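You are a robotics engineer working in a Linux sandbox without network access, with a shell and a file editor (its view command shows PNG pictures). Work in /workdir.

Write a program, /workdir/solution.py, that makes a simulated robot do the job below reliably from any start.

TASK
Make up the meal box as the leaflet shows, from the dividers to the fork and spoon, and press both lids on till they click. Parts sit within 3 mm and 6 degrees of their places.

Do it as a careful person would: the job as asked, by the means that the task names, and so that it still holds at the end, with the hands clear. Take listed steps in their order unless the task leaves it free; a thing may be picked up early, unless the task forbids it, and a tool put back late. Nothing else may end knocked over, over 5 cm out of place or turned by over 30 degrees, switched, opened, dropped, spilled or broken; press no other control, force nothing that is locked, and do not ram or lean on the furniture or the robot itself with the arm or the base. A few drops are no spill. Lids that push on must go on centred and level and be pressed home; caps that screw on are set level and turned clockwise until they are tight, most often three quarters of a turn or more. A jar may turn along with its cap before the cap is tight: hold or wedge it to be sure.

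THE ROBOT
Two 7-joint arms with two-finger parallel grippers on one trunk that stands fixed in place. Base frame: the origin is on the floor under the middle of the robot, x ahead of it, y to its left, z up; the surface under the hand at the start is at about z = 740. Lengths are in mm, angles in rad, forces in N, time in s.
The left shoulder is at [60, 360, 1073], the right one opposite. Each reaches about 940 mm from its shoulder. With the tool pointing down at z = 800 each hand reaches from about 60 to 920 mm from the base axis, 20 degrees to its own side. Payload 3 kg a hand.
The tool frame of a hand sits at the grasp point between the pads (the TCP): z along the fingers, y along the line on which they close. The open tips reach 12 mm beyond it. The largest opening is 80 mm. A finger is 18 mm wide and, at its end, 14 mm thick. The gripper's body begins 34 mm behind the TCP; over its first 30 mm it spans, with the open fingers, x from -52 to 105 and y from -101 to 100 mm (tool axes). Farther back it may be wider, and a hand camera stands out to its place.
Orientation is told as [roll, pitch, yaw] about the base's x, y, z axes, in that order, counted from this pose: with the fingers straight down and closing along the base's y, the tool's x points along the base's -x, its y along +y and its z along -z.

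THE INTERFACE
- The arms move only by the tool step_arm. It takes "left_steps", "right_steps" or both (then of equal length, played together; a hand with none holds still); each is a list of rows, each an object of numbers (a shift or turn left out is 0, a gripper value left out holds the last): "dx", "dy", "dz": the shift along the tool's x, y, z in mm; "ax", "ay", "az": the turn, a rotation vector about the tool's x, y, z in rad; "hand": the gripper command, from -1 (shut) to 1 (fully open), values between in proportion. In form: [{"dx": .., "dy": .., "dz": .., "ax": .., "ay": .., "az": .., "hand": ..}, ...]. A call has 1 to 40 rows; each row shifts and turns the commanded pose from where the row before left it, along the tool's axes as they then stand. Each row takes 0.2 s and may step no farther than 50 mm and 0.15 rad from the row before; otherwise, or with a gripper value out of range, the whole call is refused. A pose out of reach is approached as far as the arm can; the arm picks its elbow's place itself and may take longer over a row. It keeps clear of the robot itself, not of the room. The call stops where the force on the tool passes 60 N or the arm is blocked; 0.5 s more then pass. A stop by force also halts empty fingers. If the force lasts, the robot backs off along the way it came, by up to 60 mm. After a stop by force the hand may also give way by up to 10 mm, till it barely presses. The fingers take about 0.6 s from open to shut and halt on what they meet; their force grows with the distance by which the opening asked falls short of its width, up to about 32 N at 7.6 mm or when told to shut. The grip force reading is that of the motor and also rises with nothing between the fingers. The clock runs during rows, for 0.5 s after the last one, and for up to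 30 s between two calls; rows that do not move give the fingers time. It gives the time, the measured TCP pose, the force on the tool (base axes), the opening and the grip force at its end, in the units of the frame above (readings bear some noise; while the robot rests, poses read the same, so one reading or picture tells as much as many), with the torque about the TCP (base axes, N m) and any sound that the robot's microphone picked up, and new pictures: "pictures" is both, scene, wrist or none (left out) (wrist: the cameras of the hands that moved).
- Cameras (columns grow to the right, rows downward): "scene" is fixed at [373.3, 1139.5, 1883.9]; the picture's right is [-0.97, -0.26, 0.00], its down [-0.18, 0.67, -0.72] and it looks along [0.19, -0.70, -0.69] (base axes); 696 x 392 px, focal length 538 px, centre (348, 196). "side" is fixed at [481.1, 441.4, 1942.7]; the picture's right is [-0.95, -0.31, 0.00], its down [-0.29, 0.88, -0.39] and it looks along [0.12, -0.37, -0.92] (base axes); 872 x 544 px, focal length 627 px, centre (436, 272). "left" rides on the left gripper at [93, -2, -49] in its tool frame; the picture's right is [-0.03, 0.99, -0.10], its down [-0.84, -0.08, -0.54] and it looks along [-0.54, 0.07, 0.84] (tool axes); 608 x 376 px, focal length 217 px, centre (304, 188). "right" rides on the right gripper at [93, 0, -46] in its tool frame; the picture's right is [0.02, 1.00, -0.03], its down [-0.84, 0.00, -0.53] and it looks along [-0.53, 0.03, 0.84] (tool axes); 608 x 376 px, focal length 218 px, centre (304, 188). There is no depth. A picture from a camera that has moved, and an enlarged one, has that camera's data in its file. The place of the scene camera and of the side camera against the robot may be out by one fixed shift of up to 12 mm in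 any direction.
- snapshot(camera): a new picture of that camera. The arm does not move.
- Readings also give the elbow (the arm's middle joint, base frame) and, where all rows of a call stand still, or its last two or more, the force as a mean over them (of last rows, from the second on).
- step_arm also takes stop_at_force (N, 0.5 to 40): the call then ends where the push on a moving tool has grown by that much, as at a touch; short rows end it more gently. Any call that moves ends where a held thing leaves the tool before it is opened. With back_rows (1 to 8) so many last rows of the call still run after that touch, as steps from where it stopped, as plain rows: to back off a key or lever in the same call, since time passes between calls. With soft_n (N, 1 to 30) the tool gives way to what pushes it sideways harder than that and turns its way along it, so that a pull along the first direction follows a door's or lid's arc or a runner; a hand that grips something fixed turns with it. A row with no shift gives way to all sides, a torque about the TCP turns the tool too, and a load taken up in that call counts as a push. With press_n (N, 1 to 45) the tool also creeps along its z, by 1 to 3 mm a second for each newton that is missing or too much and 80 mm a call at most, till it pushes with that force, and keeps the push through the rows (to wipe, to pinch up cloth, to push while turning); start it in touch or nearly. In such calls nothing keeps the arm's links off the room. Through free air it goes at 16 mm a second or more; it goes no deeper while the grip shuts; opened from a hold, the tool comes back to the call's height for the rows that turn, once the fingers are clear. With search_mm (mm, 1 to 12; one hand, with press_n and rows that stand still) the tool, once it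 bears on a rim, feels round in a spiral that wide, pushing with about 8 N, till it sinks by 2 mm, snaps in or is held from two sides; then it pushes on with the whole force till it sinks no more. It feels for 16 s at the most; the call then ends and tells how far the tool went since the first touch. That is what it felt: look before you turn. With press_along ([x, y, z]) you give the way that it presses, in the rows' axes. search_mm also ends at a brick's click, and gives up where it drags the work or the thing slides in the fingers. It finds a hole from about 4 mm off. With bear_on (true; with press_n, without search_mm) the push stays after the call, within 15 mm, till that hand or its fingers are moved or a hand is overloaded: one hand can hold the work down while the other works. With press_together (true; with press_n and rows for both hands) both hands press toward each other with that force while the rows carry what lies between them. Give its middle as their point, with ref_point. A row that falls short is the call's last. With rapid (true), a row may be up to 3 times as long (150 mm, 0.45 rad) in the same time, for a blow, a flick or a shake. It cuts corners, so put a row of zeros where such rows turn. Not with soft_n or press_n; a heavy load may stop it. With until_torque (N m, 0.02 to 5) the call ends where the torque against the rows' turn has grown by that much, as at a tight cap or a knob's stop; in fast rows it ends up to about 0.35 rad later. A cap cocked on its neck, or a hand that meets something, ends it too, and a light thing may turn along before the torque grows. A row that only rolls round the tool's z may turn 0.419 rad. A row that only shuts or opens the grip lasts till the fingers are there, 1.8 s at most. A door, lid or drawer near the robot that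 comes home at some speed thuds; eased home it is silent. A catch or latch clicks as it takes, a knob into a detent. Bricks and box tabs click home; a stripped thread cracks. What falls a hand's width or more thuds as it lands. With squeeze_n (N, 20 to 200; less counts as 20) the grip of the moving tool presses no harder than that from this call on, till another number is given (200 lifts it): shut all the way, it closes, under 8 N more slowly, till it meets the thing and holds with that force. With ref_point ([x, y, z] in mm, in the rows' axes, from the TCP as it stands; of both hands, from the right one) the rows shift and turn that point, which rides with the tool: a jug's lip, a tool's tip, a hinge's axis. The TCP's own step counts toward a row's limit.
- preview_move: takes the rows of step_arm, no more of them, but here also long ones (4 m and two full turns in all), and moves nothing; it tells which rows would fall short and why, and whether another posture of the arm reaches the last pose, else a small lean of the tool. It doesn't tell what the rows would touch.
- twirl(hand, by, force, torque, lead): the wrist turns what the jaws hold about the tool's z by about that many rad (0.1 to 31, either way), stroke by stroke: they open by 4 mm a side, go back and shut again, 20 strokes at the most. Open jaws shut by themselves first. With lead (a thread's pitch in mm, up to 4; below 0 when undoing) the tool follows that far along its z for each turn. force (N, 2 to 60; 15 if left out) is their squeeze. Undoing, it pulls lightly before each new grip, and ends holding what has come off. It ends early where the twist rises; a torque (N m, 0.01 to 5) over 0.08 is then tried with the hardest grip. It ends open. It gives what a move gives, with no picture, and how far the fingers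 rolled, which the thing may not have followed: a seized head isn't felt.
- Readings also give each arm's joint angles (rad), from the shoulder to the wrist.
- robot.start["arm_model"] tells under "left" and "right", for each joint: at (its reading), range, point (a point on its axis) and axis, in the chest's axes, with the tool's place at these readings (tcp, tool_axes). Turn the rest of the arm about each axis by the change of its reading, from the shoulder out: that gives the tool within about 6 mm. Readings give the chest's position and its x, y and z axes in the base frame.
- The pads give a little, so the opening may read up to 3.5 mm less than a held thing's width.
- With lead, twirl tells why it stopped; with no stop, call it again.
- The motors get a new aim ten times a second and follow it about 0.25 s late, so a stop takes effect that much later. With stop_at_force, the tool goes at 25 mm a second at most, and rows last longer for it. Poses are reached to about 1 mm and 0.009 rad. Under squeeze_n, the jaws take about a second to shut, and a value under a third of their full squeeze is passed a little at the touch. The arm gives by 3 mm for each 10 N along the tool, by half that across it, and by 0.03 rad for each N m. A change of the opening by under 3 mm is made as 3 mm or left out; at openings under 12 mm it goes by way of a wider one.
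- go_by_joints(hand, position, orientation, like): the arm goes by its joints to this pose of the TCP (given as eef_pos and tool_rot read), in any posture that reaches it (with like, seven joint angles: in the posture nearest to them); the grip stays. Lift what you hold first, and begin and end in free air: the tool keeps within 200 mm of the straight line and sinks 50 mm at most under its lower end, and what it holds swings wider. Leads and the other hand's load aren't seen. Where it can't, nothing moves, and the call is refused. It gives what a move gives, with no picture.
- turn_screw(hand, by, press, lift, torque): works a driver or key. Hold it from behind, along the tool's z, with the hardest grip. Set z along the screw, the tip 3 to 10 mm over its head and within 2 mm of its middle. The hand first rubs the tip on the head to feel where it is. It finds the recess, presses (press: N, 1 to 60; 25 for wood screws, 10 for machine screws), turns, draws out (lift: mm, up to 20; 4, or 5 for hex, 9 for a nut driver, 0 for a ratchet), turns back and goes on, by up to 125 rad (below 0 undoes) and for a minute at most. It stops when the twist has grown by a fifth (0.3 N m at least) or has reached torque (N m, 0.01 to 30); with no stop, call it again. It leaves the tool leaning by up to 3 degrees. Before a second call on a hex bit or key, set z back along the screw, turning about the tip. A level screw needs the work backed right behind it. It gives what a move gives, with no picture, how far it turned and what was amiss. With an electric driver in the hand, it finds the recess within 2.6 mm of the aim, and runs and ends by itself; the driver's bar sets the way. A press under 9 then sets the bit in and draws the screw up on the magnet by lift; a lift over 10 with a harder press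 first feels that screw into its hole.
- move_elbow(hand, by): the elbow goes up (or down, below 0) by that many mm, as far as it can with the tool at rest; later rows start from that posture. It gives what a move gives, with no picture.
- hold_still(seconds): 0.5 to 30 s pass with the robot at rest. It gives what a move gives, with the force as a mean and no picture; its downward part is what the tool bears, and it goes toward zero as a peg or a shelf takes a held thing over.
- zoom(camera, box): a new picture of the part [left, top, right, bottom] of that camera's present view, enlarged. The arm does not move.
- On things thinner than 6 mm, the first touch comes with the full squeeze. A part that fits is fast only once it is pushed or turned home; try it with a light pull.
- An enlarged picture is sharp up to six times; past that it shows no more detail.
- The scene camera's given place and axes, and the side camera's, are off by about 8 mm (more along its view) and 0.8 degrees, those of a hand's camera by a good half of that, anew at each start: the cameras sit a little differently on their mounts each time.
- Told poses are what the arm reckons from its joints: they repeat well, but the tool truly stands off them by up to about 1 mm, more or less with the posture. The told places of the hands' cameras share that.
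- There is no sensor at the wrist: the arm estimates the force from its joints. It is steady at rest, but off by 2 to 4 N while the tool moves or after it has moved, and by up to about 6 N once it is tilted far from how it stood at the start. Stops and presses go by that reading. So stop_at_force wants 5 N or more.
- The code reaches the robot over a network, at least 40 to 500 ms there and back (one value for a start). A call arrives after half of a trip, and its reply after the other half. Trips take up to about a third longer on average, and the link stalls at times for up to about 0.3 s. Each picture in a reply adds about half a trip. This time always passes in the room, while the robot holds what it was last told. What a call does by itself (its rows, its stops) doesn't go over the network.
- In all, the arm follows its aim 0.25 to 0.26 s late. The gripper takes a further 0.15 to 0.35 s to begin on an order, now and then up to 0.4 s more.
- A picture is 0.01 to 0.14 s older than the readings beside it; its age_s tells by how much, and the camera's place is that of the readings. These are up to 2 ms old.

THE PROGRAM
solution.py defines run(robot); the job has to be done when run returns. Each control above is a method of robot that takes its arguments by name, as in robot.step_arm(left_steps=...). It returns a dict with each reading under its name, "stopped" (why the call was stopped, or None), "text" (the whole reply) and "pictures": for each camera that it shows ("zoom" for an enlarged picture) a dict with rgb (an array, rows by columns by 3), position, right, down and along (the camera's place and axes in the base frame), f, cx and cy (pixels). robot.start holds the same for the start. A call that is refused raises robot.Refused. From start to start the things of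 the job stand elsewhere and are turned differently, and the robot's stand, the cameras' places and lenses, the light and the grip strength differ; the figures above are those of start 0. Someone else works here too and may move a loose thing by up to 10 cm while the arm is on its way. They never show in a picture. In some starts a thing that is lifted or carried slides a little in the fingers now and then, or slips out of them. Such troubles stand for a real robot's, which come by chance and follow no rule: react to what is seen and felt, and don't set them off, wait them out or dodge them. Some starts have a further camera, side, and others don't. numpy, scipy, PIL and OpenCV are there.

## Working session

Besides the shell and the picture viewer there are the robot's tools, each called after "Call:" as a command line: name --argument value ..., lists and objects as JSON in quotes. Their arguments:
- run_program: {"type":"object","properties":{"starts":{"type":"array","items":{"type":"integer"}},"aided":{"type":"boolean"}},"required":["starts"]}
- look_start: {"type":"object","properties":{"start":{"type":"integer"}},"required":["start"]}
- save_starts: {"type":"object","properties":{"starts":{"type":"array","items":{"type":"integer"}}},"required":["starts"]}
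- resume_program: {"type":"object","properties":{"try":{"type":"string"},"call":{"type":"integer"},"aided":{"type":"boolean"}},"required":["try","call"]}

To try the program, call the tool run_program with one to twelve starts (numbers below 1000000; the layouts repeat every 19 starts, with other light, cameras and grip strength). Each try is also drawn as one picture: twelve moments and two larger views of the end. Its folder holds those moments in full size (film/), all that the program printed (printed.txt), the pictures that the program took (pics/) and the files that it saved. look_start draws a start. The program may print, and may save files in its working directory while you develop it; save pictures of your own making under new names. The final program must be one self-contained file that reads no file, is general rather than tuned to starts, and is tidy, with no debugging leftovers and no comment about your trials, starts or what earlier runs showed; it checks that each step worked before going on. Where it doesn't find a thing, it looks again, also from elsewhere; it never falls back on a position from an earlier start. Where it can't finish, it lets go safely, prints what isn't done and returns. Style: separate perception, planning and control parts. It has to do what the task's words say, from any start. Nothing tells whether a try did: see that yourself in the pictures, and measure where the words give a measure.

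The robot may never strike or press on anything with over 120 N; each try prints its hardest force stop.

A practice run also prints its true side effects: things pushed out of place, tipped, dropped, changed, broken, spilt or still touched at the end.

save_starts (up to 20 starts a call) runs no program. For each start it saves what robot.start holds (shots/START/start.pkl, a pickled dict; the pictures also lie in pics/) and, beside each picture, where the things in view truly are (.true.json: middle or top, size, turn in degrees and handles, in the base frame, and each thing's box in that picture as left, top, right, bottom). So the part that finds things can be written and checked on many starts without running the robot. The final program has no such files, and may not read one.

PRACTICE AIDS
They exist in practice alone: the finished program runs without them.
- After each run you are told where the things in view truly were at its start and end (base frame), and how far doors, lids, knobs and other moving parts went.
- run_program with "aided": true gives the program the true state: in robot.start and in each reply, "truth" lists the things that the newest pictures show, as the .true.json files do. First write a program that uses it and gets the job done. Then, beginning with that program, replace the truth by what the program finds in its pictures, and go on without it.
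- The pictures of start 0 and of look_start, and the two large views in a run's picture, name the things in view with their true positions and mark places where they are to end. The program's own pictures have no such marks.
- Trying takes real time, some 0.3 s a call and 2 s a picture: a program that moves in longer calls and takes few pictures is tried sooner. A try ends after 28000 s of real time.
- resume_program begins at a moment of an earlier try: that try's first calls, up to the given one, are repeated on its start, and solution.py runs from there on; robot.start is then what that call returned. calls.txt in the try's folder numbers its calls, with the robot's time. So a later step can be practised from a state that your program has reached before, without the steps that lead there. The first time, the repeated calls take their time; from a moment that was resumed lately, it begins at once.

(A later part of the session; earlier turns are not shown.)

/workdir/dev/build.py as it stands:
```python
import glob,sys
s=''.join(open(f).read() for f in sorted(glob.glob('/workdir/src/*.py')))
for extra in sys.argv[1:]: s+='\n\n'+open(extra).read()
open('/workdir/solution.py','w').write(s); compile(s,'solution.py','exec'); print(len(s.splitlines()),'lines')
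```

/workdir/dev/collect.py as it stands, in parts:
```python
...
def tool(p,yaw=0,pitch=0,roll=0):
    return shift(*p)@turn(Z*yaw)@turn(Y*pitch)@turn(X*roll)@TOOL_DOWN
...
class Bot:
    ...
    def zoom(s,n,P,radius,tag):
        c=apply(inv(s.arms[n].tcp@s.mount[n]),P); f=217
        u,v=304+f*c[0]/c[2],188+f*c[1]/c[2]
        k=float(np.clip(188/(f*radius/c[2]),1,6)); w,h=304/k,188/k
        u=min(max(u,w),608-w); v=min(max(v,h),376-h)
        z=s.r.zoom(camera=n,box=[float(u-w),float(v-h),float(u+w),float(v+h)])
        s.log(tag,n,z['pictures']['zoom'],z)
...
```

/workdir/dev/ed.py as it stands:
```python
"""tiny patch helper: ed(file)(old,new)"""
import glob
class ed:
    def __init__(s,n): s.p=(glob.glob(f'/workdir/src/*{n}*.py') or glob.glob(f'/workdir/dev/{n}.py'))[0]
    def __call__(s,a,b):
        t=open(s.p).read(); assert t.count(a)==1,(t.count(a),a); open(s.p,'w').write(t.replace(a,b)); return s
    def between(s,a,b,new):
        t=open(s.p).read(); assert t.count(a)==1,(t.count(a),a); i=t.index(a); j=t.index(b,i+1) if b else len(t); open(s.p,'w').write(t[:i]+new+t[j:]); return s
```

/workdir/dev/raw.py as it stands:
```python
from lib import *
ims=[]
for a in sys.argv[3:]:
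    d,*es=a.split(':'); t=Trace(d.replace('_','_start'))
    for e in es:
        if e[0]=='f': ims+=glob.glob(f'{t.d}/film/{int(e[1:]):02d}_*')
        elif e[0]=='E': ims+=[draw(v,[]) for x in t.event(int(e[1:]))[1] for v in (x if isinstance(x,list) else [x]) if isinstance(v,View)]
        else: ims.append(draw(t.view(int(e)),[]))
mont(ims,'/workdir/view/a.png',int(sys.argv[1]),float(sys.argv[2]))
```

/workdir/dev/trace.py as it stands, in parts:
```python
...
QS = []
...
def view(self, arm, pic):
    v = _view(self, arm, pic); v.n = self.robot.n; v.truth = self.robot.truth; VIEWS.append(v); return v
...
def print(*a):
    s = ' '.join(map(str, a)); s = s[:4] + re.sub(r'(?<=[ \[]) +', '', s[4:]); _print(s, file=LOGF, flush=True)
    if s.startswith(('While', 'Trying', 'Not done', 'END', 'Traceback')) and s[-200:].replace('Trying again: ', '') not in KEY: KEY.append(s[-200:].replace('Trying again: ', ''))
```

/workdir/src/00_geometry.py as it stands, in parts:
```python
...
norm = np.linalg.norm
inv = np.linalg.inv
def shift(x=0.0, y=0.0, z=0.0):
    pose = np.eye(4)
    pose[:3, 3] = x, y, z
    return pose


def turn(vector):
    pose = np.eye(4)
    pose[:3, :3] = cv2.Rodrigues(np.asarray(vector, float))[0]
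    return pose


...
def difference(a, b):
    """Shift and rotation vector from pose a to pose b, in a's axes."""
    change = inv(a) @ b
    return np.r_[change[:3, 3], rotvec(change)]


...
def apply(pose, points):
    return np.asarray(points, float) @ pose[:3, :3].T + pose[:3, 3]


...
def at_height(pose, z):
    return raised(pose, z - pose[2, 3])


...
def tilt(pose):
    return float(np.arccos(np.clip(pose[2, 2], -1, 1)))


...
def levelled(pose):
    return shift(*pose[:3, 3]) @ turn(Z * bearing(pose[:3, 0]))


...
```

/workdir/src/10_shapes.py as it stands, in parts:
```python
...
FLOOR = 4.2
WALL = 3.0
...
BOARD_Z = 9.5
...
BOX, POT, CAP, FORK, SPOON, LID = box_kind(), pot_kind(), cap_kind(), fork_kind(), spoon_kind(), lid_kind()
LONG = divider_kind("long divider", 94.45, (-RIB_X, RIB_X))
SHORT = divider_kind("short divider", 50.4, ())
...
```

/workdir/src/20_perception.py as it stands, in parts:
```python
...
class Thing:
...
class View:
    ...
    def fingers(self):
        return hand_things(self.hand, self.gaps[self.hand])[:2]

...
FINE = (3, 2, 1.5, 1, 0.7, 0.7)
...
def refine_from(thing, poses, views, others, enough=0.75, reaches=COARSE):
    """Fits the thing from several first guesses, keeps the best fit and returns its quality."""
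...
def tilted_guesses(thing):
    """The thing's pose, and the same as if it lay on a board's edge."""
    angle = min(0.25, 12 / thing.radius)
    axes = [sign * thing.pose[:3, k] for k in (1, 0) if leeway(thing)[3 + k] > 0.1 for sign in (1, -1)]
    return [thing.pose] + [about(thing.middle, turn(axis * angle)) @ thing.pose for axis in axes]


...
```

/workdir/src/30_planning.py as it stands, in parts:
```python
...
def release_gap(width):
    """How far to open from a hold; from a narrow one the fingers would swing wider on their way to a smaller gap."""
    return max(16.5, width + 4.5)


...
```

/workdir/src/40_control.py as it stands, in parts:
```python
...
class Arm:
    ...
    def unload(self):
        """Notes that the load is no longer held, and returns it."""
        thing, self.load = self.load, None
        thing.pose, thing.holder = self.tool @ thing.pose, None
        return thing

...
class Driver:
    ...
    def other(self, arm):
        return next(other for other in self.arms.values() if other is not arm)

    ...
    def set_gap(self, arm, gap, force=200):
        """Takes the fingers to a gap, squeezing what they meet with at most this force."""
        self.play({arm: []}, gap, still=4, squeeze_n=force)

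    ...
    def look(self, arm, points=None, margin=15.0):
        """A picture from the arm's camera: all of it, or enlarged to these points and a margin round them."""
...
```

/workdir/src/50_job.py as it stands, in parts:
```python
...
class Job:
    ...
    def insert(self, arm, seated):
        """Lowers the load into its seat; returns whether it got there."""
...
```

```bash
cd /workdir/dev; grep -B3 -A6 "measure box.*d\[-\?5\.7" ../runs/027_start33/trace.txt | cut -c1-150; python3 raw.py 2 1 028_40:E31
```

```text
   #106 l stop_8 z758.3 F[0 0 3] g1.9 
   lowered to 0.1 [-0.1 -0. -0.1 -0.1 0. -0.2]
   #107 l squee200 z757.3 F[1 0 0] g16.9 
  E27 measure box[706.5 -14.8 744.5] -> True d[5.7 -0.7 0. 0. 0. -0.4] | box:100/327,98/246 long :90/162,93/85
  E28 measure short divider[674.9 13.8 746.1] -> True d[2.1 -0.2 0.1 -0.1 -0. 0.1] | short:100/78,99/72
MISFIT short divider [-2.3 0.1 0.1] [-0. 0. 0.3]
  E29 measure short divider[841.8 251.2 750.7] -> True d[-2.2 -0.1 -3.7 0. 7.9 0.4] | short:75/198,88/144
#117 take short divider[841.8 251.2 750.7]
   pick left [0. 1.4 24.9] z[-0.0, -0.07, -1.0] open 17 cost 2.1
  E30 missing short divider[841.8 251.2 750.7] -> d[-0. 0. 0. -0. -0. -0.] | short:93/74 sauce:0/0
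```

View /workdir/view/a.png

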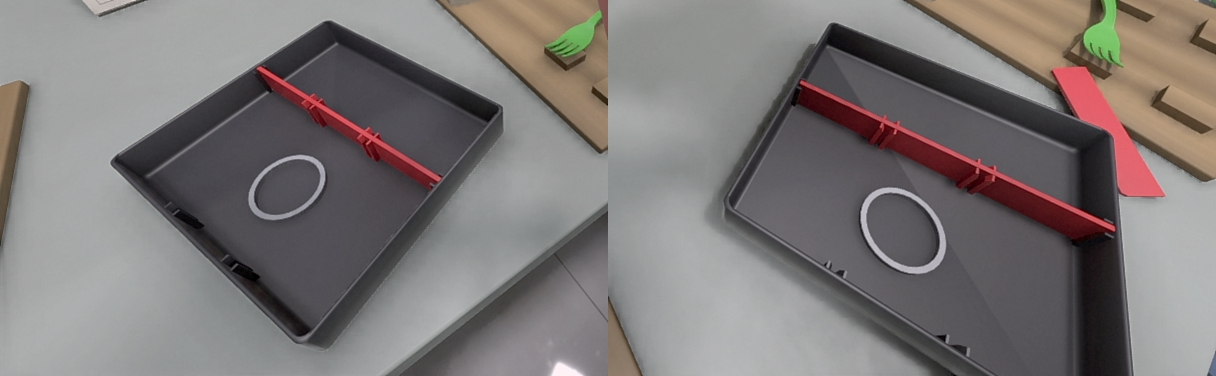

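```bash
cd /workdir; cat > solution.py <<'EOF'
def run(robot):
    def go(tag, rows, **k):
        r = robot.step_arm(left_steps=rows, pictures="wrist", **k)
        T = [(t['name'][:5], t['centre']) for t in r['truth'] if t['name'] in ('meal box', 'short divider') and t['centre'][1] < 300]
        print(tag, r['left_eef_pos'], r['left_finger_gap'], r['left_wrist_force'], T, r['stopped'] or '')
    h = lambda g: [dict(hand=g / 40 - 1)] * 4
    go('now', [{'dz': 0}])
    robot.zoom(camera='left', box=[228, 20, 380, 114])
    go('up6', [dict(dz=-3)] * 2)
    go('down10', [dict(dz=2)] * 5)
    go('up10', [dict(dz=-5)] * 2)
    go('down6', [dict(dz=2)] * 3)
    go('shut', h(0), squeeze_n=20)
    go('open', h(16.5))
    go('up6', [dict(dz=-3)] * 2)
EOF
```

```text
(no output)
```

Call:
resume_program --try "028_start40" --call 117 --aided true

```text
start 40: the program ran to its end; ended at 236 s after 9 calls; force stops 0; side effects: the hand isn't clear of meal base; picture: runs/029_start40/film.png
truly, at the start (base frame, mm): meal box middle [812.0, 186.0, 763.0], turned 63.0 degrees; long divider middle [709.0, 565.0, 770.0], turned -57.0 degrees; short divider middle [755.0, 415.0, 770.0], turned 100.0 degrees; short divider middle [704.0, 407.0, 770.0], turned 100.0 degrees; rice tub middle [564.0, 361.0, 780.0], turned -63.0 degrees; stew tub middle [525.0, 473.0, 780.0], turned -145.0 degrees; sauce pot middle [652.0, 461.0, 774.0], turned -159.0 degrees; takeaway fork middle [702.0, -159.0, 768.0], turned 116.0 degrees; takeaway spoon middle [619.0, -261.0, 757.0], turned 136.0 degrees; sauce pot lid middle [595.0, 621.0, 754.0], turned -11.0 degrees; meal box lid middle [900.0, -120.0, 787.0], turned 3.0 degrees; divider board middle [660.0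, 446.0, 756.0], turned -80.0 degrees; meal lid board middle [762.0, -151.0, 756.0], turned -77.0 degrees
truly, at the end (base frame, mm): meal box middle [662.0, 114.0, 763.0], turned 33.0 degrees; long divider middle [671.0, 100.0, 765.0], turned 33.0 degrees; short divider middle [616.0, 130.0, 765.0], turned 123.0 degrees; short divider middle [704.0, 407.0, 770.0], turned 100.0 degrees; rice tub middle [564.0, 361.0, 780.0], turned -63.0 degrees; stew tub middle [525.0, 473.0, 780.0], turned -145.0 degrees; sauce pot middle [652.0, 461.0, 774.0], turned -159.0 degrees; takeaway fork middle [702.0, -159.0, 768.0], turned 116.0 degrees; takeaway spoon middle [619.0, -261.0, 757.0], turned 136.0 degrees; sauce pot lid middle [595.0, 621.0, 754.0], turned -11.0 degrees; meal box lid middle [900.0, -120.0, 787.0], turned 3.0 degrees; meal lid board middle [762.0, -151.0, 756.0], turned -77.0 degrees; divider board middle [660.0, 446.0, 756.0], turned -80.0 degrees
now [616.4, 130.0, 777.6] 16.4 [0.7, -1.0, 3.0] [('meal ', [658.0, 112.0, 763.0]), ('short', [611.0, 127.0, 765.0])] 
up6 [616.1, 130.1, 782.7] 16.6 [0.3, 0.5, -0.5] [('meal ', [657.0, 112.0, 763.0]), ('short', [610.0, 127.0, 770.0])] 
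down10 [617.4, 129.4, 777.6] 16.6 [1.2, -0.1, 8.7] [('meal ', [658.0, 112.0, 763.0]), ('short', [612.0, 126.0, 765.0])] 
up10 [616.1, 129.7, 782.8] 16.6 [1.5, -2.0, -0.5] [('meal ', [657.0, 112.0, 763.0]), ('short', [611.0, 126.0, 770.0])] 
down6 [616.7, 129.4, 777.8] 16.6 [0.2, -0.7, 2.4] [('meal ', [657.0, 112.0, 763.0]), ('short', [611.0, 126.0, 765.0])] 
shut [615.9, 129.5, 777.9] 2.5 [0.7, -1.2, 4.4] [('meal ', [662.0, 114.0, 763.0]), ('short', [616.0, 130.0, 765.0])] 
open [615.7, 129.6, 777.9] 16.6 [1.0, -1.9, 0.2] [('meal ', [662.0, 114.0, 763.0]), ('short', [616.0, 130.0, 765.0])] 
up6 [616.6, 130.4, 783.3] 16.6 [0.4, -2.3, -1.9] [('meal ', [662.0, 114.0, 763.0]), ('short', [616.0, 130.0, 765.0])]
```

```bash
cd /workdir; grep -A8 "^#150 take" runs/028_start40/trace.txt | cut -c1-120; cat > /tmp/p.py <<'EOF'
import sys; sys.path.insert(0,'/workdir/dev')
from ed import ed
e=ed('perception')
e.between('''    found = []
    for face in kind.faces:''','''

# ---- Outlines and their fit''','''    places = []
    for face in kind.faces:
        anchor = apply(face, probes[0])
        low, high = ((np.array(feet) + anchor[2] - corner[2]) / grain).round().astype(int)
        cells = np.argwhere(volume[edge:-edge, edge:-edge, low:high + 1] > 0.35) + (edge, edge, low)
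        turns = [turn(Z * yaw) @ shift(*-anchor) @ face for yaw in yaws]
        offsets = [(apply(pose, probes) / grain).round().astype(int) @ strides for pose in turns]
        scores = np.array([volume.ravel()[(cells @ strides)[:, None] + offset] @ weights for offset in offsets])
        found = []
        for cell in np.argsort(-scores.max(0))[:400]:
            best = scores[:, cell].argmax()
            thing = Thing(kind, shift(*(corner + grain * cells[cell])) @ turns[best], scale)
            if len(found) < count and all(norm(thing.middle - other.middle) > 25 for _, other in found):
                found.append((scores[best, cell], thing))
        places += found
    return sorted(places, key=lambda place: -place[0])
''')
e('''"""Likely places of a kind, best first. Window: x and y ranges; feet: the range of its foot's height."""''','''"""Likely places of a kind on each of its faces, best first. Window: x and y ranges; feet: the range of its foot's z."""''')
e('''    return 10, 10, 10, 0.015 if thing.kind in (LONG, SHORT, LID) else 0.2, 0.2, 0.2
''','''    on_edge = thing.kind in (LONG, SHORT, LID) and tilt(thing.pose) < 0.7
    return 10, 10, 10, 0.015 if on_edge else 0.2, 0.2, 0.2
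''')
e('''        aside = [before @ shift(y=y) for y in (5, -5)]
        merit = refine_from(thing, tilted_guesses(thing) + aside, views, self.things)
''','''        guesses = tilted_guesses(thing) + [before @ shift(y=y) for y in (5, -5)] + self.resting_poses(thing)
        merit = refine_from(thing, guesses, views, self.things, enough=0.8)
''')
e('''    def in_box(self, thing):''','''    def resting_poses(self, thing):
        """How a thing would lie about where it is: on each of its faces, at each height that the ground may have."""
        heights = [FLOOR * self.scale] if self.in_box(thing) else [0, BOARD_Z]
        middle = apply(inv(thing.pose), thing.middle)
        poses = [at_height(levelled(thing.pose), self.table + height) @ face for face in thing.kind.faces for height in heights]
        return [shift(*(thing.middle - apply(pose, middle))[:2]) @ pose for pose in poses]

    def in_box(self, thing):''')
e('''    def missing(self, view, target):''','''    def clings(self, thing, view):
        """Whether a thin thing that has just been let go has gone aside with one of the fingers."""
        across = view.tools[view.hand][:3, 1]
        way = (view.gaps[view.hand] - WALL) / 2
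        trial, others = replace(thing), [other for other in self.things if other is not thing]
        guesses = [shift(*across * aside) @ thing.pose for aside in (0, way, -way)]
        merit = refine_from(trial, guesses, [view], others, enough=1, reaches=FINE[1:])
        return merit > 0.3 and abs((apply(trial.pose @ inv(thing.pose) - np.eye(4), view.tools[view.hand][:3, 3])) @ across) > way / 2

    def missing(self, view, target):''')
e('''        across = view.tools[view.hand][:3, 1]
        way = (view.gaps[view.hand] - WALL) / 2
''','''        tool, way = view.tools[view.hand], (view.gaps[view.hand] - WALL) / 2
''')
e('[shift(*across * aside) @','[shift(*tool[:3, 1] * aside) @')
e('abs((apply(trial.pose @ inv(thing.pose) - np.eye(4), view.tools[view.hand][:3, 3])) @ across) > way / 2','abs(difference(tool, trial.pose @ inv(thing.pose) @ tool)[1]) > way / 2')
e=ed('job')
e('''        arm.unload()
        self.driver.set_gap(arm, release_gap(arm.gap))
''','''        """Opens the fingers and backs off; a thin thing that clings to a pad is freed by gripping it once more."""
        thing, width = arm.unload(), arm.gap
        self.driver.set_gap(arm, release_gap(width))
        for _ in range(4 if width < THIN else 0):
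            if not self.world.clings(thing, self.driver.look(arm, thing.skin)):
                break
            self.driver.set_gap(arm, 0, 20)
            self.driver.set_gap(arm, release_gap(width))
''')
e('''ROUNDS = 16
''','''ROUNDS = 16
THIN = 6.0
''')
e=ed('trace')
e("'identify', 'match_up'))]","'identify', 'match_up', 'clings'))]")
e("' '.join(QS) if name == 'missing'","' '.join(QS) if name in ('missing', 'clings')")
EOF
python3 /tmp/p.py; python3 dev/build.py dev/trace.py; cd dev; python3 redo.py 028_40:23:35:39:41:44:50:54:68 027_33:29
```

```text
#150 take short divider[631.5 -42. 754.2]
   pick right [-39.4 11.3 12.8] z[0.15, -0.99, -0.0] open 38 cost 13.8
  E40 missing short divider[631.5 -42. 754.2] -> d[0. -0. 0. -0. 0. -0.] | box:100/94 short:95/103 fork:92/13
   #155 r stop_8 z768.9 F[1 -1 0] g38.0 
   #156 r squee200 z769.0 F[1 -1 0] g0.0 
   #157 r squee200 z769.0 F[1 -1 0] g38.0 
Trying again: the fingers did not close on the short divider.
  E41 measure short divider[631.5 -42. 754.2] -> False d[0. -0. 0. -0. 0. -0.] | short:19/101,92/132
Trying again: the short divider is not where it was.
2359 lines
8_start40 23 measure True short divider vs run [7.4, -3.3, -7.4, 0.8, -0.1, 0.0] short:75/215,92/123
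8_start40 35 measure True short divider vs run [-0.0, 0.0, 0.0, -0.0, 0.0, -0.0] short:40/163,91/106
8_start40 39 measure True short divider vs run [0.3, 0.5, -0.1, 4.0, 0.0, 0.0] short:82/125,95/136
8_start40 41 measure False short divider vs run [0.0, 0.0, -0.0, -0.0, 0.0, -0.0] short:0/133,86/168
8_start40 44 measure True short divider vs run [3.8, 6.2, -3.7, 89.9, 0.0, -0.1] short:94/90,96/142
8_start40 50 measure True short divider vs run [1.9, 3.6, -3.3, 90.3, 0.0, -0.0] short:96/117,93/91
8_start40 54 measure True short divider vs run [2.6, 4.3, -1.5, 90.2, -0.0, 0.0] short:95/114,95/73
8_start40 68 measure True short divider vs run [0.0, 0.0, 0.0, -0.0, -0.0, -0.0] short:75/207,76/132
7_start33 29 measure True short divider vs run [0.0, 0.0, -0.0, -0.0, 0.0, -0.0] short:75/198,88/144
```

Call:
run_program --starts '[40,43,46,51,52,53,54,56,57,58,59,60]' --aided true

```text
start 40: the program ran to its end; ended at 842 s after 482 calls; force stops 0; side effects: none; picture: runs/030_start40/film.png
truly, at the start (base frame, mm): meal box middle [812.0, 186.0, 763.0], turned 63.0 degrees; long divider middle [709.0, 565.0, 770.0], turned -57.0 degrees; short divider middle [755.0, 415.0, 770.0], turned 100.0 degrees; short divider middle [704.0, 407.0, 770.0], turned 100.0 degrees; rice tub middle [564.0, 361.0, 780.0], turned -63.0 degrees; stew tub middle [525.0, 473.0, 780.0], turned -145.0 degrees; sauce pot middle [652.0, 461.0, 774.0], turned -159.0 degrees; takeaway fork middle [702.0, -159.0, 768.0], turned 116.0 degrees; takeaway spoon middle [619.0, -261.0, 757.0], turned 136.0 degrees; sauce pot lid middle [595.0, 621.0, 754.0], turned -11.0 degrees; meal box lid middle [900.0, -120.0, 787.0], turned 3.0 degrees; divider board middle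 [660.0, 446.0, 756.0], turned -80.0 degrees; meal lid board middle [762.0, -151.0, 756.0], turned -77.0 degrees
truly, at the end (base frame, mm): meal box middle [664.0, 113.0, 763.0], turned 34.0 degrees; long divider middle [674.0, 99.0, 765.0], turned 34.0 degrees; short divider middle [618.0, 126.0, 765.0], turned 124.0 degrees; short divider middle [668.0, 161.0, 765.0], turned 124.0 degrees; rice tub middle [588.0, 107.0, 774.0], turned -146.0 degrees; stew tub middle [697.0, 180.0, 774.0], turned -146.0 degrees; sauce pot middle [642.0, 144.0, 769.0], turned -140.0 degrees; takeaway fork middle [685.0, 83.0, 758.0], turned 34.0 degrees; takeaway spoon middle [704.0, 55.0, 758.0], turned 34.0 degrees; sauce pot lid middle [642.0, 144.0, 787.0], turned -8.0 degrees; meal box lid middle [664.0, 113.0, 801.0], turned 34.0 degrees; divider board middle [660.0, 446.0, 756.0], turned -80.0 degrees
the fingers met something on the way to the spoon.
END f[-0.2 -0.1] s[0.9 -0.1] true [0.6 -0.3] [0.7 0.1] clicks 2 slides [1, 3]
END t 841.6 calls 482 views 164 cpu 89

start 43: the program ran to its end; ended at 891 s after 432 calls; force stops 0; side effects: none; picture: runs/030_start43/film.png
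truly, at the start (base frame, mm): meal box middle [807.0, -132.0, 752.0], turned 144.0 degrees; long divider middle [915.0, 180.0, 758.0], turned 52.0 degrees; short divider middle [814.0, 94.0, 758.0], turned 83.0 degrees; short divider middle [752.0, 116.0, 758.0], turned 94.0 degrees; rice tub middle [618.0, 182.0, 768.0], turned 139.0 degrees; stew tub middle [630.0, 64.0, 768.0], turned -171.0 degrees; sauce pot middle [616.0, 277.0, 763.0], turned -87.0 degrees; takeaway fork middle [646.0, -435.0, 759.0], turned 84.0 degrees; takeaway spoon middle [561.0, -320.0, 744.0], turned 50.0 degrees; sauce pot lid middle [777.0, 323.0, 743.0], turned -179.0 degrees; meal box lid middle [793.0, -394.0, 774.0], turned -13.0 degrees; meal lid board middle [715.0, -442.0, 745.0], turned -96.0 degrees; divider board middle [749.0, 155.0, 745.0], turned -98.0 degrees
truly, at the end (base frame, mm): meal box middle [679.0, -102.0, 752.0], turned 4.0 degrees; long divider middle [679.0, -119.0, 753.0], turned 4.0 degrees; short divider middle [646.0, -68.0, 753.0], turned -86.0 degrees; short divider middle [705.0, -63.0, 753.0], turned 94.0 degrees; rice tub middle [612.0, -71.0, 763.0], turned 4.0 degrees; stew tub middle [739.0, -61.0, 763.0], turned -176.0 degrees; sauce pot middle [675.0, -66.0, 758.0], turned -84.0 degrees; takeaway fork middle [680.0, -138.0, 746.0], turned 4.0 degrees; takeaway spoon middle [683.0, -170.0, 746.0], turned 4.0 degrees; sauce pot lid middle [675.0, -67.0, 777.0], turned -174.0 degrees; meal box lid middle [679.0, -102.0, 789.0], turned 4.0 degrees; meal lid board middle [720.0, -445.0, 745.0], turned -96.0 degrees
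the box lid slipped out of the fingers.
END f[-0.3 -0.1] s[0.3 1.2] true [-1.5 -0.5] [-0.8 0.9] clicks 2 slides [1, 1]
END t 891.3 calls 432 views 147 cpu 71

start 46: the program ran to its end; ended at 765 s after 420 calls; force stops 0; side effects: none; picture: runs/030_start46/film.png
truly, at the start (base frame, mm): meal box middle [799.0, -57.0, 752.0], turned -95.0 degrees; long divider middle [859.0, 241.0, 759.0], turned 94.0 degrees; short divider middle [793.0, 176.0, 759.0], turned 95.0 degrees; short divider middle [735.0, 195.0, 759.0], turned 86.0 degrees; rice tub middle [580.0, 117.0, 769.0], turned 177.0 degrees; stew tub middle [674.0, 179.0, 769.0], turned 1.0 degrees; sauce pot middle [566.0, 267.0, 764.0], turned 5.0 degrees; takeaway fork middle [662.0, -349.0, 758.0], turned 103.0 degrees; takeaway spoon middle [601.0, -301.0, 757.0], turned 98.0 degrees; sauce pot lid middle [668.0, 388.0, 742.0], turned -131.0 degrees; meal box lid middle [860.0, -294.0, 774.0], turned 3.0 degrees; meal lid board middle [735.0, -341.0, 744.0], turned -89.0 degrees; divider board middle [714.0, 231.0, 745.0], turned -86.0 degrees
truly, at the end (base frame, mm): meal box middle [672.0, -57.0, 752.0], turned 6.0 degrees; long divider middle [674.0, -74.0, 753.0], turned -174.0 degrees; short divider middle [637.0, -21.0, 753.0], turned 96.0 degrees; short divider middle [700.0, -14.0, 753.0], turned 96.0 degrees; rice tub middle [601.0, -25.0, 764.0], turned -174.0 degrees; stew tub middle [737.0, -11.0, 764.0], turned 6.0 degrees; sauce pot middle [667.0, -18.0, 758.0], turned 7.0 degrees; takeaway fork middle [676.0, -94.0, 746.0], turned 6.0 degrees; takeaway spoon middle [680.0, -130.0, 746.0], turned 5.0 degrees; sauce pot lid middle [667.0,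 -18.0, 777.0], turned -38.0 degrees; meal box lid middle [672.0, -57.0, 792.0], turned 6.0 degrees; meal lid board middle [735.0, -341.0, 744.0], turned -89.0 degrees; divider board middle [714.0, 231.0, 745.0], turned -86.0 degrees
END f[0.8 0.5] s[1. -0.2] true [0.1 0.5] [0.3 -0.1] clicks 2 slides [1, 1]
END t 765.1 calls 420 views 141 cpu 85

start 51: the program ran to its end; ended at 1236 s after 855 calls; force stops 0; side effects: none; picture: runs/030_start51/film.png
truly, at the start (base frame, mm): meal box middle [760.0, -25.0, 760.0], turned 108.0 degrees; long divider middle [890.0, 308.0, 767.0], turned 77.0 degrees; short divider middle [833.0, 210.0, 767.0], turned 93.0 degrees; short divider middle [764.0, 213.0, 767.0], turned 94.0 degrees; rice tub middle [614.0, 254.0, 777.0], turned 101.0 degrees; stew tub middle [563.0, 146.0, 777.0], turned 119.0 degrees; sauce pot middle [777.0, 368.0, 771.0], turned 123.0 degrees; takeaway fork middle [625.0, -358.0, 769.0], turned 94.0 degrees; takeaway spoon middle [568.0, -301.0, 761.0], turned 103.0 degrees; sauce pot lid middle [674.0, 436.0, 750.0], turned 86.0 degrees; meal box lid middle [834.0, -297.0, 783.0], turned 48.0 degrees; meal lid board middle [705.0, -349.0, 753.0], turned -84.0 degrees; divider board middle [723.0, 258.0, 753.0], turned -86.0 degrees
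truly, at the end (base frame, mm): meal box middle [703.0, -49.0, 760.0], turned 111.0 degrees; long divider middle [901.0, 309.0, 765.0], turned 65.0 degrees; short divider middle [833.0, 210.0, 767.0], turned 93.0 degrees; short divider middle [764.0, 213.0, 767.0], turned 94.0 degrees; rice tub middle [614.0, 254.0, 777.0], turned 101.0 degrees; stew tub middle [563.0, 146.0, 777.0], turned 119.0 degrees; sauce pot middle [777.0, 368.0, 771.0], turned 123.0 degrees; takeaway fork middle [625.0, -358.0, 769.0], turned 94.0 degrees; takeaway spoon middle [568.0, -301.0, 761.0], turned 103.0 degrees; sauce pot lid middle [674.0, 436.0, 750.0], turned 86.0 degrees; meal box lid middle [834.0, -297.0, 783.0], turned 48.0 degrees; meal lid board middle [705.0, -349.0, 753.0], turned -84.0 degrees; divider board middle [723.0, 258.0, 753.0], turned -86.0 degrees
the long divider does not go into its seat.
Not done: long divider, short divider, short divider, rice tub, stew tub, sauce pot, pot lid, fork, spoon, box lid; repeated attempts did not succeed.
END true [-260.5 221. ] [-186.9 289.2] clicks 0 slides []
END t 1236.3 calls 855 views 414 cpu 165

start 52: the program ran to its end; ended at 770 s after 423 calls; force stops 0; side effects: none; picture: runs/030_start52/film.png
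truly, at the start (base frame, mm): meal box middle [780.0, -85.0, 745.0], turned -3.0 degrees; long divider middle [887.0, 297.0, 752.0], turned 93.0 degrees; short divider middle [842.0, 251.0, 752.0], turned 93.0 degrees; short divider middle [775.0, 262.0, 752.0], turned 81.0 degrees; rice tub middle [615.0, 377.0, 761.0], turned -136.0 degrees; stew tub middle [657.0, 148.0, 757.0], turned 82.0 degrees; sauce pot middle [810.0, 372.0, 756.0], turned -103.0 degrees; takeaway fork middle [723.0, -374.0, 753.0], turned -82.0 degrees; takeaway spoon middle [638.0, -444.0, 742.0], turned -71.0 degrees; sauce pot lid middle [689.0, 365.0, 746.0], turned 52.0 degrees; meal box lid middle [926.0, -394.0, 767.0], turned -180.0 degrees; meal lid board middle [802.0, -375.0, 739.0], turned -85.0 degrees; divider board middle [758.0, 290.0, 739.0], turned -87.0 degrees
truly, at the end (base frame, mm): meal box middle [690.0, -66.0, 745.0], turned -4.0 degrees; long divider middle [689.0, -82.0, 747.0], turned -4.0 degrees; short divider middle [720.0, -33.0, 747.0], turned 86.0 degrees; short divider middle [664.0, -30.0, 747.0], turned -94.0 degrees; rice tub middle [632.0, -29.0, 756.0], turned 176.0 degrees; stew tub middle [752.0, -36.0, 756.0], turned 177.0 degrees; sauce pot middle [692.0, -31.0, 751.0], turned -105.0 degrees; takeaway fork middle [688.0, -100.0, 741.0], turned -4.0 degrees; takeaway spoon middle [673.0, -454.0, 742.0], turned -61.0 degrees; sauce pot lid middle [692.0, -31.0, 768.0], turned 62.0 degrees; meal box lid middle [937.0, -392.0, 767.0], turned -178.0 degrees; divider board middle [759.0, 290.0, 739.0], turned -87.0 degrees; meal lid board middle [825.0, -372.0, 739.0], turned -82.0 degrees
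the fingers met something on the way to the spoon.
the fingers did not close on the spoon.
the spoon could not be taken where it lay.
Not done: spoon, box lid; repeated attempts did not succeed.
END f[0.9 0.1] true [0.4 -0.6] [10.1 -323.3] clicks 1 slides [1]
END t 769.9 calls 423 views 149 cpu 105

start 53: the program ran to its end; ended at 924 s after 451 calls; force stops 0; side effects: none; picture: runs/030_start53/film.png
truly, at the start (base frame, mm): meal box middle [745.0, 16.0, 759.0], turned -153.0 degrees; long divider middle [861.0, 355.0, 766.0], turned 108.0 degrees; short divider middle [844.0, 282.0, 766.0], turned 109.0 degrees; short divider middle [764.0, 273.0, 766.0], turned 114.0 degrees; rice tub middle [613.0, 172.0, 775.0], turned -61.0 degrees; stew tub middle [656.0, 280.0, 775.0], turned -86.0 degrees; sauce pot middle [585.0, 416.0, 761.0], turned 11.0 degrees; takeaway fork middle [663.0, -304.0, 769.0], turned -102.0 degrees; takeaway spoon middle [589.0, -285.0, 765.0], turned 70.0 degrees; sauce pot lid middle [716.0, 434.0, 759.0], turned -25.0 degrees; meal box lid middle [843.0, -321.0, 783.0], turned -75.0 degrees; divider board middle [730.0, 313.0, 752.0], turned -72.0 degrees; meal lid board middle [728.0, -313.0, 753.0], turned -98.0 degrees
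truly, at the end (base frame, mm): meal box middle [689.0, -3.0, 759.0], turned -163.0 degrees; long divider middle [684.0, 13.0, 760.0], turned -163.0 degrees; short divider middle [671.0, -47.0, 760.0], turned 107.0 degrees; short divider middle [728.0, -30.0, 760.0], turned 107.0 degrees; rice tub middle [761.0, -21.0, 770.0], turned 17.0 degrees; stew tub middle [638.0, -57.0, 770.0], turned -163.0 degrees; sauce pot middle [697.0, -38.0, 765.0], turned 12.0 degrees; takeaway fork middle [679.0, 30.0, 754.0], turned -163.0 degrees; takeaway spoon middle [669.0, 64.0, 754.0], turned -164.0 degrees; sauce pot lid middle [697.0, -38.0, 783.0], turned -21.0 degrees; meal box lid middle [689.0, -3.0, 797.0], turned 17.0 degrees; meal lid board middle [728.0, -313.0, 753.0], turned -98.0 degrees; divider board middle [730.0, 313.0, 752.0], turned -72.0 degrees
END f[0. 1.] s[0.4 -0.7] true [-0.1 0.9] [-0.5 -1.1] clicks 2 slides [1, 2]
END t 923.9 calls 451 views 148 cpu 85

start 54: the program ran to its end; ended at 956 s after 534 calls; force stops 0; side effects: none; picture: runs/030_start54/film.png
truly, at the start (base frame, mm): meal box middle [800.0, 33.0, 750.0], turned 12.0 degrees; long divider middle [790.0, 357.0, 757.0], turned 17.0 degrees; short divider middle [807.0, 277.0, 757.0], turned 99.0 degrees; short divider middle [736.0, 259.0, 757.0], turned 103.0 degrees; rice tub middle [620.0, 192.0, 767.0], turned 15.0 degrees; stew tub middle [601.0, 303.0, 767.0], turned 91.0 degrees; sauce pot middle [601.0, 369.0, 762.0], turned 76.0 degrees; takeaway fork middle [677.0, -229.0, 760.0], turned -103.0 degrees; takeaway spoon middle [568.0, -200.0, 741.0], turned -105.0 degrees; sauce pot lid middle [520.0, 444.0, 741.0], turned -30.0 degrees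; meal box lid middle [840.0, -320.0, 774.0], turned -52.0 degrees; meal lid board middle [750.0, -245.0, 744.0], turned -103.0 degrees; divider board middle [710.0, 311.0, 743.0], turned -81.0 degrees
truly, at the end (base frame, mm): meal box middle [717.0, 24.0, 750.0], turned 0.0 degrees; long divider middle [717.0, 6.0, 752.0], turned 0.0 degrees; short divider middle [686.0, 63.0, 752.0], turned 90.0 degrees; short divider middle [721.0, 255.0, 746.0], turned 103.0 degrees; rice tub middle [619.0, 192.0, 767.0], turned 15.0 degrees; stew tub middle [600.0, 303.0, 767.0], turned 91.0 degrees; sauce pot middle [600.0, 369.0, 762.0], turned 76.0 degrees; takeaway fork middle [677.0, -229.0, 760.0], turned -103.0 degrees; takeaway spoon middle [568.0, -200.0, 741.0], turned -105.0 degrees; sauce pot lid middle [520.0, 444.0, 741.0], turned -30.0 degrees; meal box lid middle [840.0, -320.0, 774.0], turned -52.0 degrees; divider board middle [708.0, 310.0, 743.0], turned -81.0 degrees; meal lid board middle [750.0, -245.0, 744.0], turned -103.0 degrees
the short divider is not where it was.
Not done: short divider, rice tub, stew tub, sauce pot, pot lid, fork, spoon, box lid; repeated attempts did not succeed.
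END true [-40. -215.8] [-149. -151.8] clicks 0 slides []
END t 956.4 calls 534 views 218 cpu 128

start 56: the program ran to its end; ended at 729 s after 417 calls; force stops 0; side effects: none; picture: runs/030_start56/film.png
truly, at the start (base frame, mm): meal box middle [762.0, 123.0, 763.0], turned 5.0 degrees; long divider middle [764.0, 451.0, 769.0], turned -58.0 degrees; short divider middle [730.0, 366.0, 769.0], turned 96.0 degrees; short divider middle [692.0, 340.0, 769.0], turned 101.0 degrees; rice tub middle [530.0, 384.0, 778.0], turned 161.0 degrees; stew tub middle [591.0, 290.0, 778.0], turned -160.0 degrees; sauce pot middle [664.0, 557.0, 765.0], turned -57.0 degrees; takeaway fork middle [668.0, -237.0, 773.0], turned -62.0 degrees; takeaway spoon middle [600.0, -263.0, 769.0], turned 102.0 degrees; sauce pot lid middle [569.0, 558.0, 755.0], turned 127.0 degrees; meal box lid middle [849.0, -115.0, 784.0], turned 150.0 degrees; meal lid board middle [737.0, -205.0, 758.0], turned -64.0 degrees; divider board middle [666.0, 380.0, 757.0], turned -82.0 degrees
truly, at the end (base frame, mm): meal box middle [686.0, 114.0, 763.0], turned 4.0 degrees; long divider middle [687.0, 98.0, 764.0], turned 4.0 degrees; short divider middle [656.0, 144.0, 764.0], turned 95.0 degrees; short divider middle [711.0, 149.0, 764.0], turned 94.0 degrees; rice tub middle [624.0, 143.0, 773.0], turned 4.0 degrees; stew tub middle [743.0, 151.0, 773.0], turned -175.0 degrees; sauce pot middle [683.0, 148.0, 769.0], turned -51.0 degrees; takeaway fork middle [687.0, 82.0, 758.0], turned 4.0 degrees; takeaway spoon middle [689.0, 51.0, 758.0], turned 4.0 degrees; sauce pot lid middle [683.0, 148.0, 785.0], turned 115.0 degrees; meal box lid middle [686.0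, 114.0, 798.0], turned -176.0 degrees; divider board middle [666.0, 380.0, 757.0], turned -82.0 degrees; meal lid board middle [737.0, -205.0, 758.0], turned -64.0 degrees
END f[-0.8 0.7] s[-1. 0.7] true [-1.2 0.7] [-1.4 0.5] clicks 2 slides [1, 1]
END t 729.2 calls 417 views 145 cpu 72

start 57: the program ran to its end; ended at 847 s after 457 calls; force stops 0; side effects: none; picture: runs/030_start57/film.png
truly, at the start (base frame, mm): meal box middle [695.0, -69.0, 755.0], turned -15.0 degrees; long divider middle [903.0, 163.0, 761.0], turned -98.0 degrees; short divider middle [837.0, 213.0, 761.0], turned 77.0 degrees; short divider middle [786.0, 215.0, 761.0], turned 98.0 degrees; rice tub middle [700.0, 270.0, 771.0], turned -153.0 degrees; stew tub middle [655.0, 162.0, 771.0], turned 42.0 degrees; sauce pot middle [774.0, 347.0, 766.0], turned 79.0 degrees; takeaway fork middle [652.0, -331.0, 764.0], turned -87.0 degrees; takeaway spoon middle [531.0, -354.0, 745.0], turned -102.0 degrees; sauce pot lid middle [661.0, 408.0, 752.0], turned -114.0 degrees; meal box lid middle [782.0, -345.0, 778.0], turned 98.0 degrees; meal lid board middle [709.0, -332.0, 749.0], turned -96.0 degrees; divider board middle [781.0, 260.0, 748.0], turned -99.0 degrees
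truly, at the end (base frame, mm): meal box middle [680.0, -10.0, 755.0], turned -6.0 degrees; long divider middle [679.0, -27.0, 756.0], turned -5.0 degrees; short divider middle [654.0, 28.0, 756.0], turned -95.0 degrees; short divider middle [713.0, 23.0, 756.0], turned 84.0 degrees; rice tub middle [621.0, 32.0, 766.0], turned 175.0 degrees; stew tub middle [747.0, 21.0, 766.0], turned -5.0 degrees; sauce pot middle [682.0, 26.0, 761.0], turned 79.0 degrees; takeaway fork middle [677.0, -45.0, 749.0], turned -5.0 degrees; takeaway spoon middle [674.0, -78.0, 749.0], turned -5.0 degrees; sauce pot lid middle [682.0, 26.0, 778.0], turned -59.0 degrees; meal box lid middle [680.0, -10.0, 792.0], turned 174.0 degrees; meal lid board middle [711.0, -332.0, 749.0], turned -96.0 degrees; divider board middle [782.0, 259.0, 748.0], turned -99.0 degrees
END f[0.3 0.2] s[0.5 0.5] true [0.7 -0.1] [1.1 -0.3] clicks 2 slides [3, 1]
END t 847.2 calls 457 views 154 cpu 74

start 58: the program ran to its end; ended at 829 s after 436 calls; force stops 0; side effects: none; picture: runs/030_start58/film.png
truly, at the start (base frame, mm): meal box middle [801.0, 61.0, 759.0], turned -118.0 degrees; long divider middle [868.0, 415.0, 766.0], turned 94.0 degrees; short divider middle [811.0, 358.0, 766.0], turned 94.0 degrees; short divider middle [746.0, 361.0, 766.0], turned 91.0 degrees; rice tub middle [682.0, 361.0, 775.0], turned 19.0 degrees; stew tub middle [636.0, 240.0, 771.0], turned -59.0 degrees; sauce pot middle [782.0, 462.0, 770.0], turned -149.0 degrees; takeaway fork middle [705.0, -254.0, 768.0], turned -78.0 degrees; takeaway spoon middle [639.0, -255.0, 768.0], turned 92.0 degrees; sauce pot lid middle [646.0, 479.0, 759.0], turned 133.0 degrees; meal box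 lid middle [873.0, -288.0, 782.0], turned -11.0 degrees; meal lid board middle [770.0, -249.0, 753.0], turned -80.0 degrees; divider board middle [724.0, 397.0, 753.0], turned -86.0 degrees
truly, at the end (base frame, mm): meal box middle [703.0, 58.0, 759.0], turned -138.0 degrees; long divider middle [692.0, 71.0, 761.0], turned -138.0 degrees; short divider middle [705.0, 13.0, 761.0], turned 132.0 degrees; short divider middle [748.0, 52.0, 761.0], turned 132.0 degrees; rice tub middle [773.0, 73.0, 770.0], turned 42.0 degrees; stew tub middle [681.0, -9.0, 770.0], turned -138.0 degrees; sauce pot middle [725.0, 32.0, 765.0], turned -119.0 degrees; takeaway fork middle [681.0, 84.0, 754.0], turned -138.0 degrees; takeaway spoon middle [660.0, 107.0, 754.0], turned -138.0 degrees; sauce pot lid middle [725.0, 32.0, 782.0], turned 142.0 degrees; meal box lid middle [703.0, 58.0, 796.0], turned 42.0 degrees; divider board middle [723.0, 397.0, 753.0], turned -86.0 degrees; meal lid board middle [770.0, -249.0, 753.0], turned -80.0 degrees
the stew tub is not where it was.
END f[-0.8 -0.3] s[-0.4 0.9] true [-1. 0.4] [-0.8 1.7] clicks 2 slides [1, 1]
END t 828.5 calls 436 views 147 cpu 85

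start 59: the program ran to its end; ended at 795 s after 432 calls; force stops 0; side effects: none; picture: runs/030_start59/film.png
truly, at the start (base frame, mm): meal box middle [812.0, 187.0, 763.0], turned 63.0 degrees; long divider middle [709.0, 565.0, 770.0], turned -57.0 degrees; short divider middle [755.0, 416.0, 770.0], turned 100.0 degrees; short divider middle [704.0, 407.0, 770.0], turned 100.0 degrees; rice tub middle [564.0, 361.0, 780.0], turned -63.0 degrees; stew tub middle [525.0, 473.0, 780.0], turned -145.0 degrees; sauce pot middle [651.0, 461.0, 774.0], turned -159.0 degrees; takeaway fork middle [702.0, -159.0, 768.0], turned 116.0 degrees; takeaway spoon middle [618.0, -259.0, 757.0], turned 139.0 degrees; sauce pot lid middle [595.0, 621.0, 754.0], turned -11.0 degrees; meal box lid middle [900.0, -120.0, 787.0], turned 3.0 degrees; divider board middle [660.0, 447.0, 756.0], turned -80.0 degrees; meal lid board middle [762.0, -151.0, 756.0], turned -77.0 degrees
truly, at the end (base frame, mm): meal box middle [665.0, 115.0, 763.0], turned 32.0 degrees; long divider middle [675.0, 100.0, 765.0], turned 32.0 degrees; short divider middle [620.0, 129.0, 765.0], turned 122.0 degrees; short divider middle [671.0, 162.0, 765.0], turned 122.0 degrees; rice tub middle [590.0, 111.0, 774.0], turned -147.0 degrees; stew tub middle [700.0, 181.0, 774.0], turned -148.0 degrees; sauce pot middle [645.0, 147.0, 769.0], turned -140.0 degrees; takeaway fork middle [685.0, 84.0, 758.0], turned 33.0 degrees; takeaway spoon middle [624.0, -253.0, 757.0], turned 138.0 degrees; sauce pot lid middle [645.0, 147.0, 788.0], turned 6.0 degrees; meal box lid middle [905.0, -117.0, 787.0], turned 4.0 degrees; divider board middle [660.0, 447.0, 756.0],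 turned -80.0 degrees
the fingers met something on the way to the spoon.
the spoon could not be taken where it lay.
the fingers did not close on the spoon.
Not done: spoon, box lid; repeated attempts did not succeed.
END f[-0.1 -0. ] true [0.5 -0.6] [-229.8 -219.8] clicks 1 slides [1]
END t 794.7 calls 432 views 153 cpu 116

start 60: the program ran to its end; ended at 816 s after 445 calls; force stops 0; side effects: none; picture: runs/030_start60/film.png
truly, at the start (base frame, mm): meal box middle [782.0, 246.0, 757.0], turned 80.0 degrees; long divider middle [609.0, 473.0, 764.0], turned -97.0 degrees; short divider middle [691.0, 486.0, 764.0], turned 88.0 degrees; short divider middle [659.0, 481.0, 764.0], turned 97.0 degrees; rice tub middle [706.0, 618.0, 773.0], turned -28.0 degrees; stew tub middle [507.0, 405.0, 773.0], turned -156.0 degrees; sauce pot middle [603.0, 609.0, 768.0], turned -165.0 degrees; takeaway fork middle [723.0, -111.0, 767.0], turned -104.0 degrees; takeaway spoon middle [656.0, -12.0, 759.0], turned -95.0 degrees; sauce pot lid middle [481.0, 605.0, 758.0], turned -83.0 degrees; meal box lid middle [861.0, -148.0, 781.0], turned -15.0 degrees; divider board middle [618.0, 521.0, 751.0], turned -83.0 degrees; meal lid board middle [790.0, -103.0, 752.0], turned -94.0 degrees
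truly, at the end (base frame, mm): meal box middle [643.0, 196.0, 757.0], turned -80.0 degrees; long divider middle [627.0, 193.0, 759.0], turned 100.0 degrees; short divider middle [673.0, 232.0, 759.0], turned 10.0 degrees; short divider middle [684.0, 174.0, 759.0], turned -170.0 degrees; rice tub middle [668.0, 265.0, 768.0], turned -79.0 degrees; stew tub middle [691.0, 140.0, 768.0], turned -79.0 degrees; sauce pot middle [679.0, 203.0, 763.0], turned 132.0 degrees; takeaway fork middle [609.0, 191.0, 752.0], turned -80.0 degrees; takeaway spoon middle [577.0, 184.0, 752.0], turned -80.0 degrees; sauce pot lid middle [679.0, 203.0, 781.0], turned -147.0 degrees; meal box lid middle [643.0, 196.0, 794.0], turned 100.0 degrees; divider board middle [619.0, 521.0, 751.0], turned -83.0 degrees
the fingers met something on the way to the spoon.
END f[-0.6 0.8] s[-0. 0.7] true [-1. 0.6] [0.4 0.7] clicks 2 slides [2, 1]
END t 815.6 calls 445 views 151 cpu 90
```

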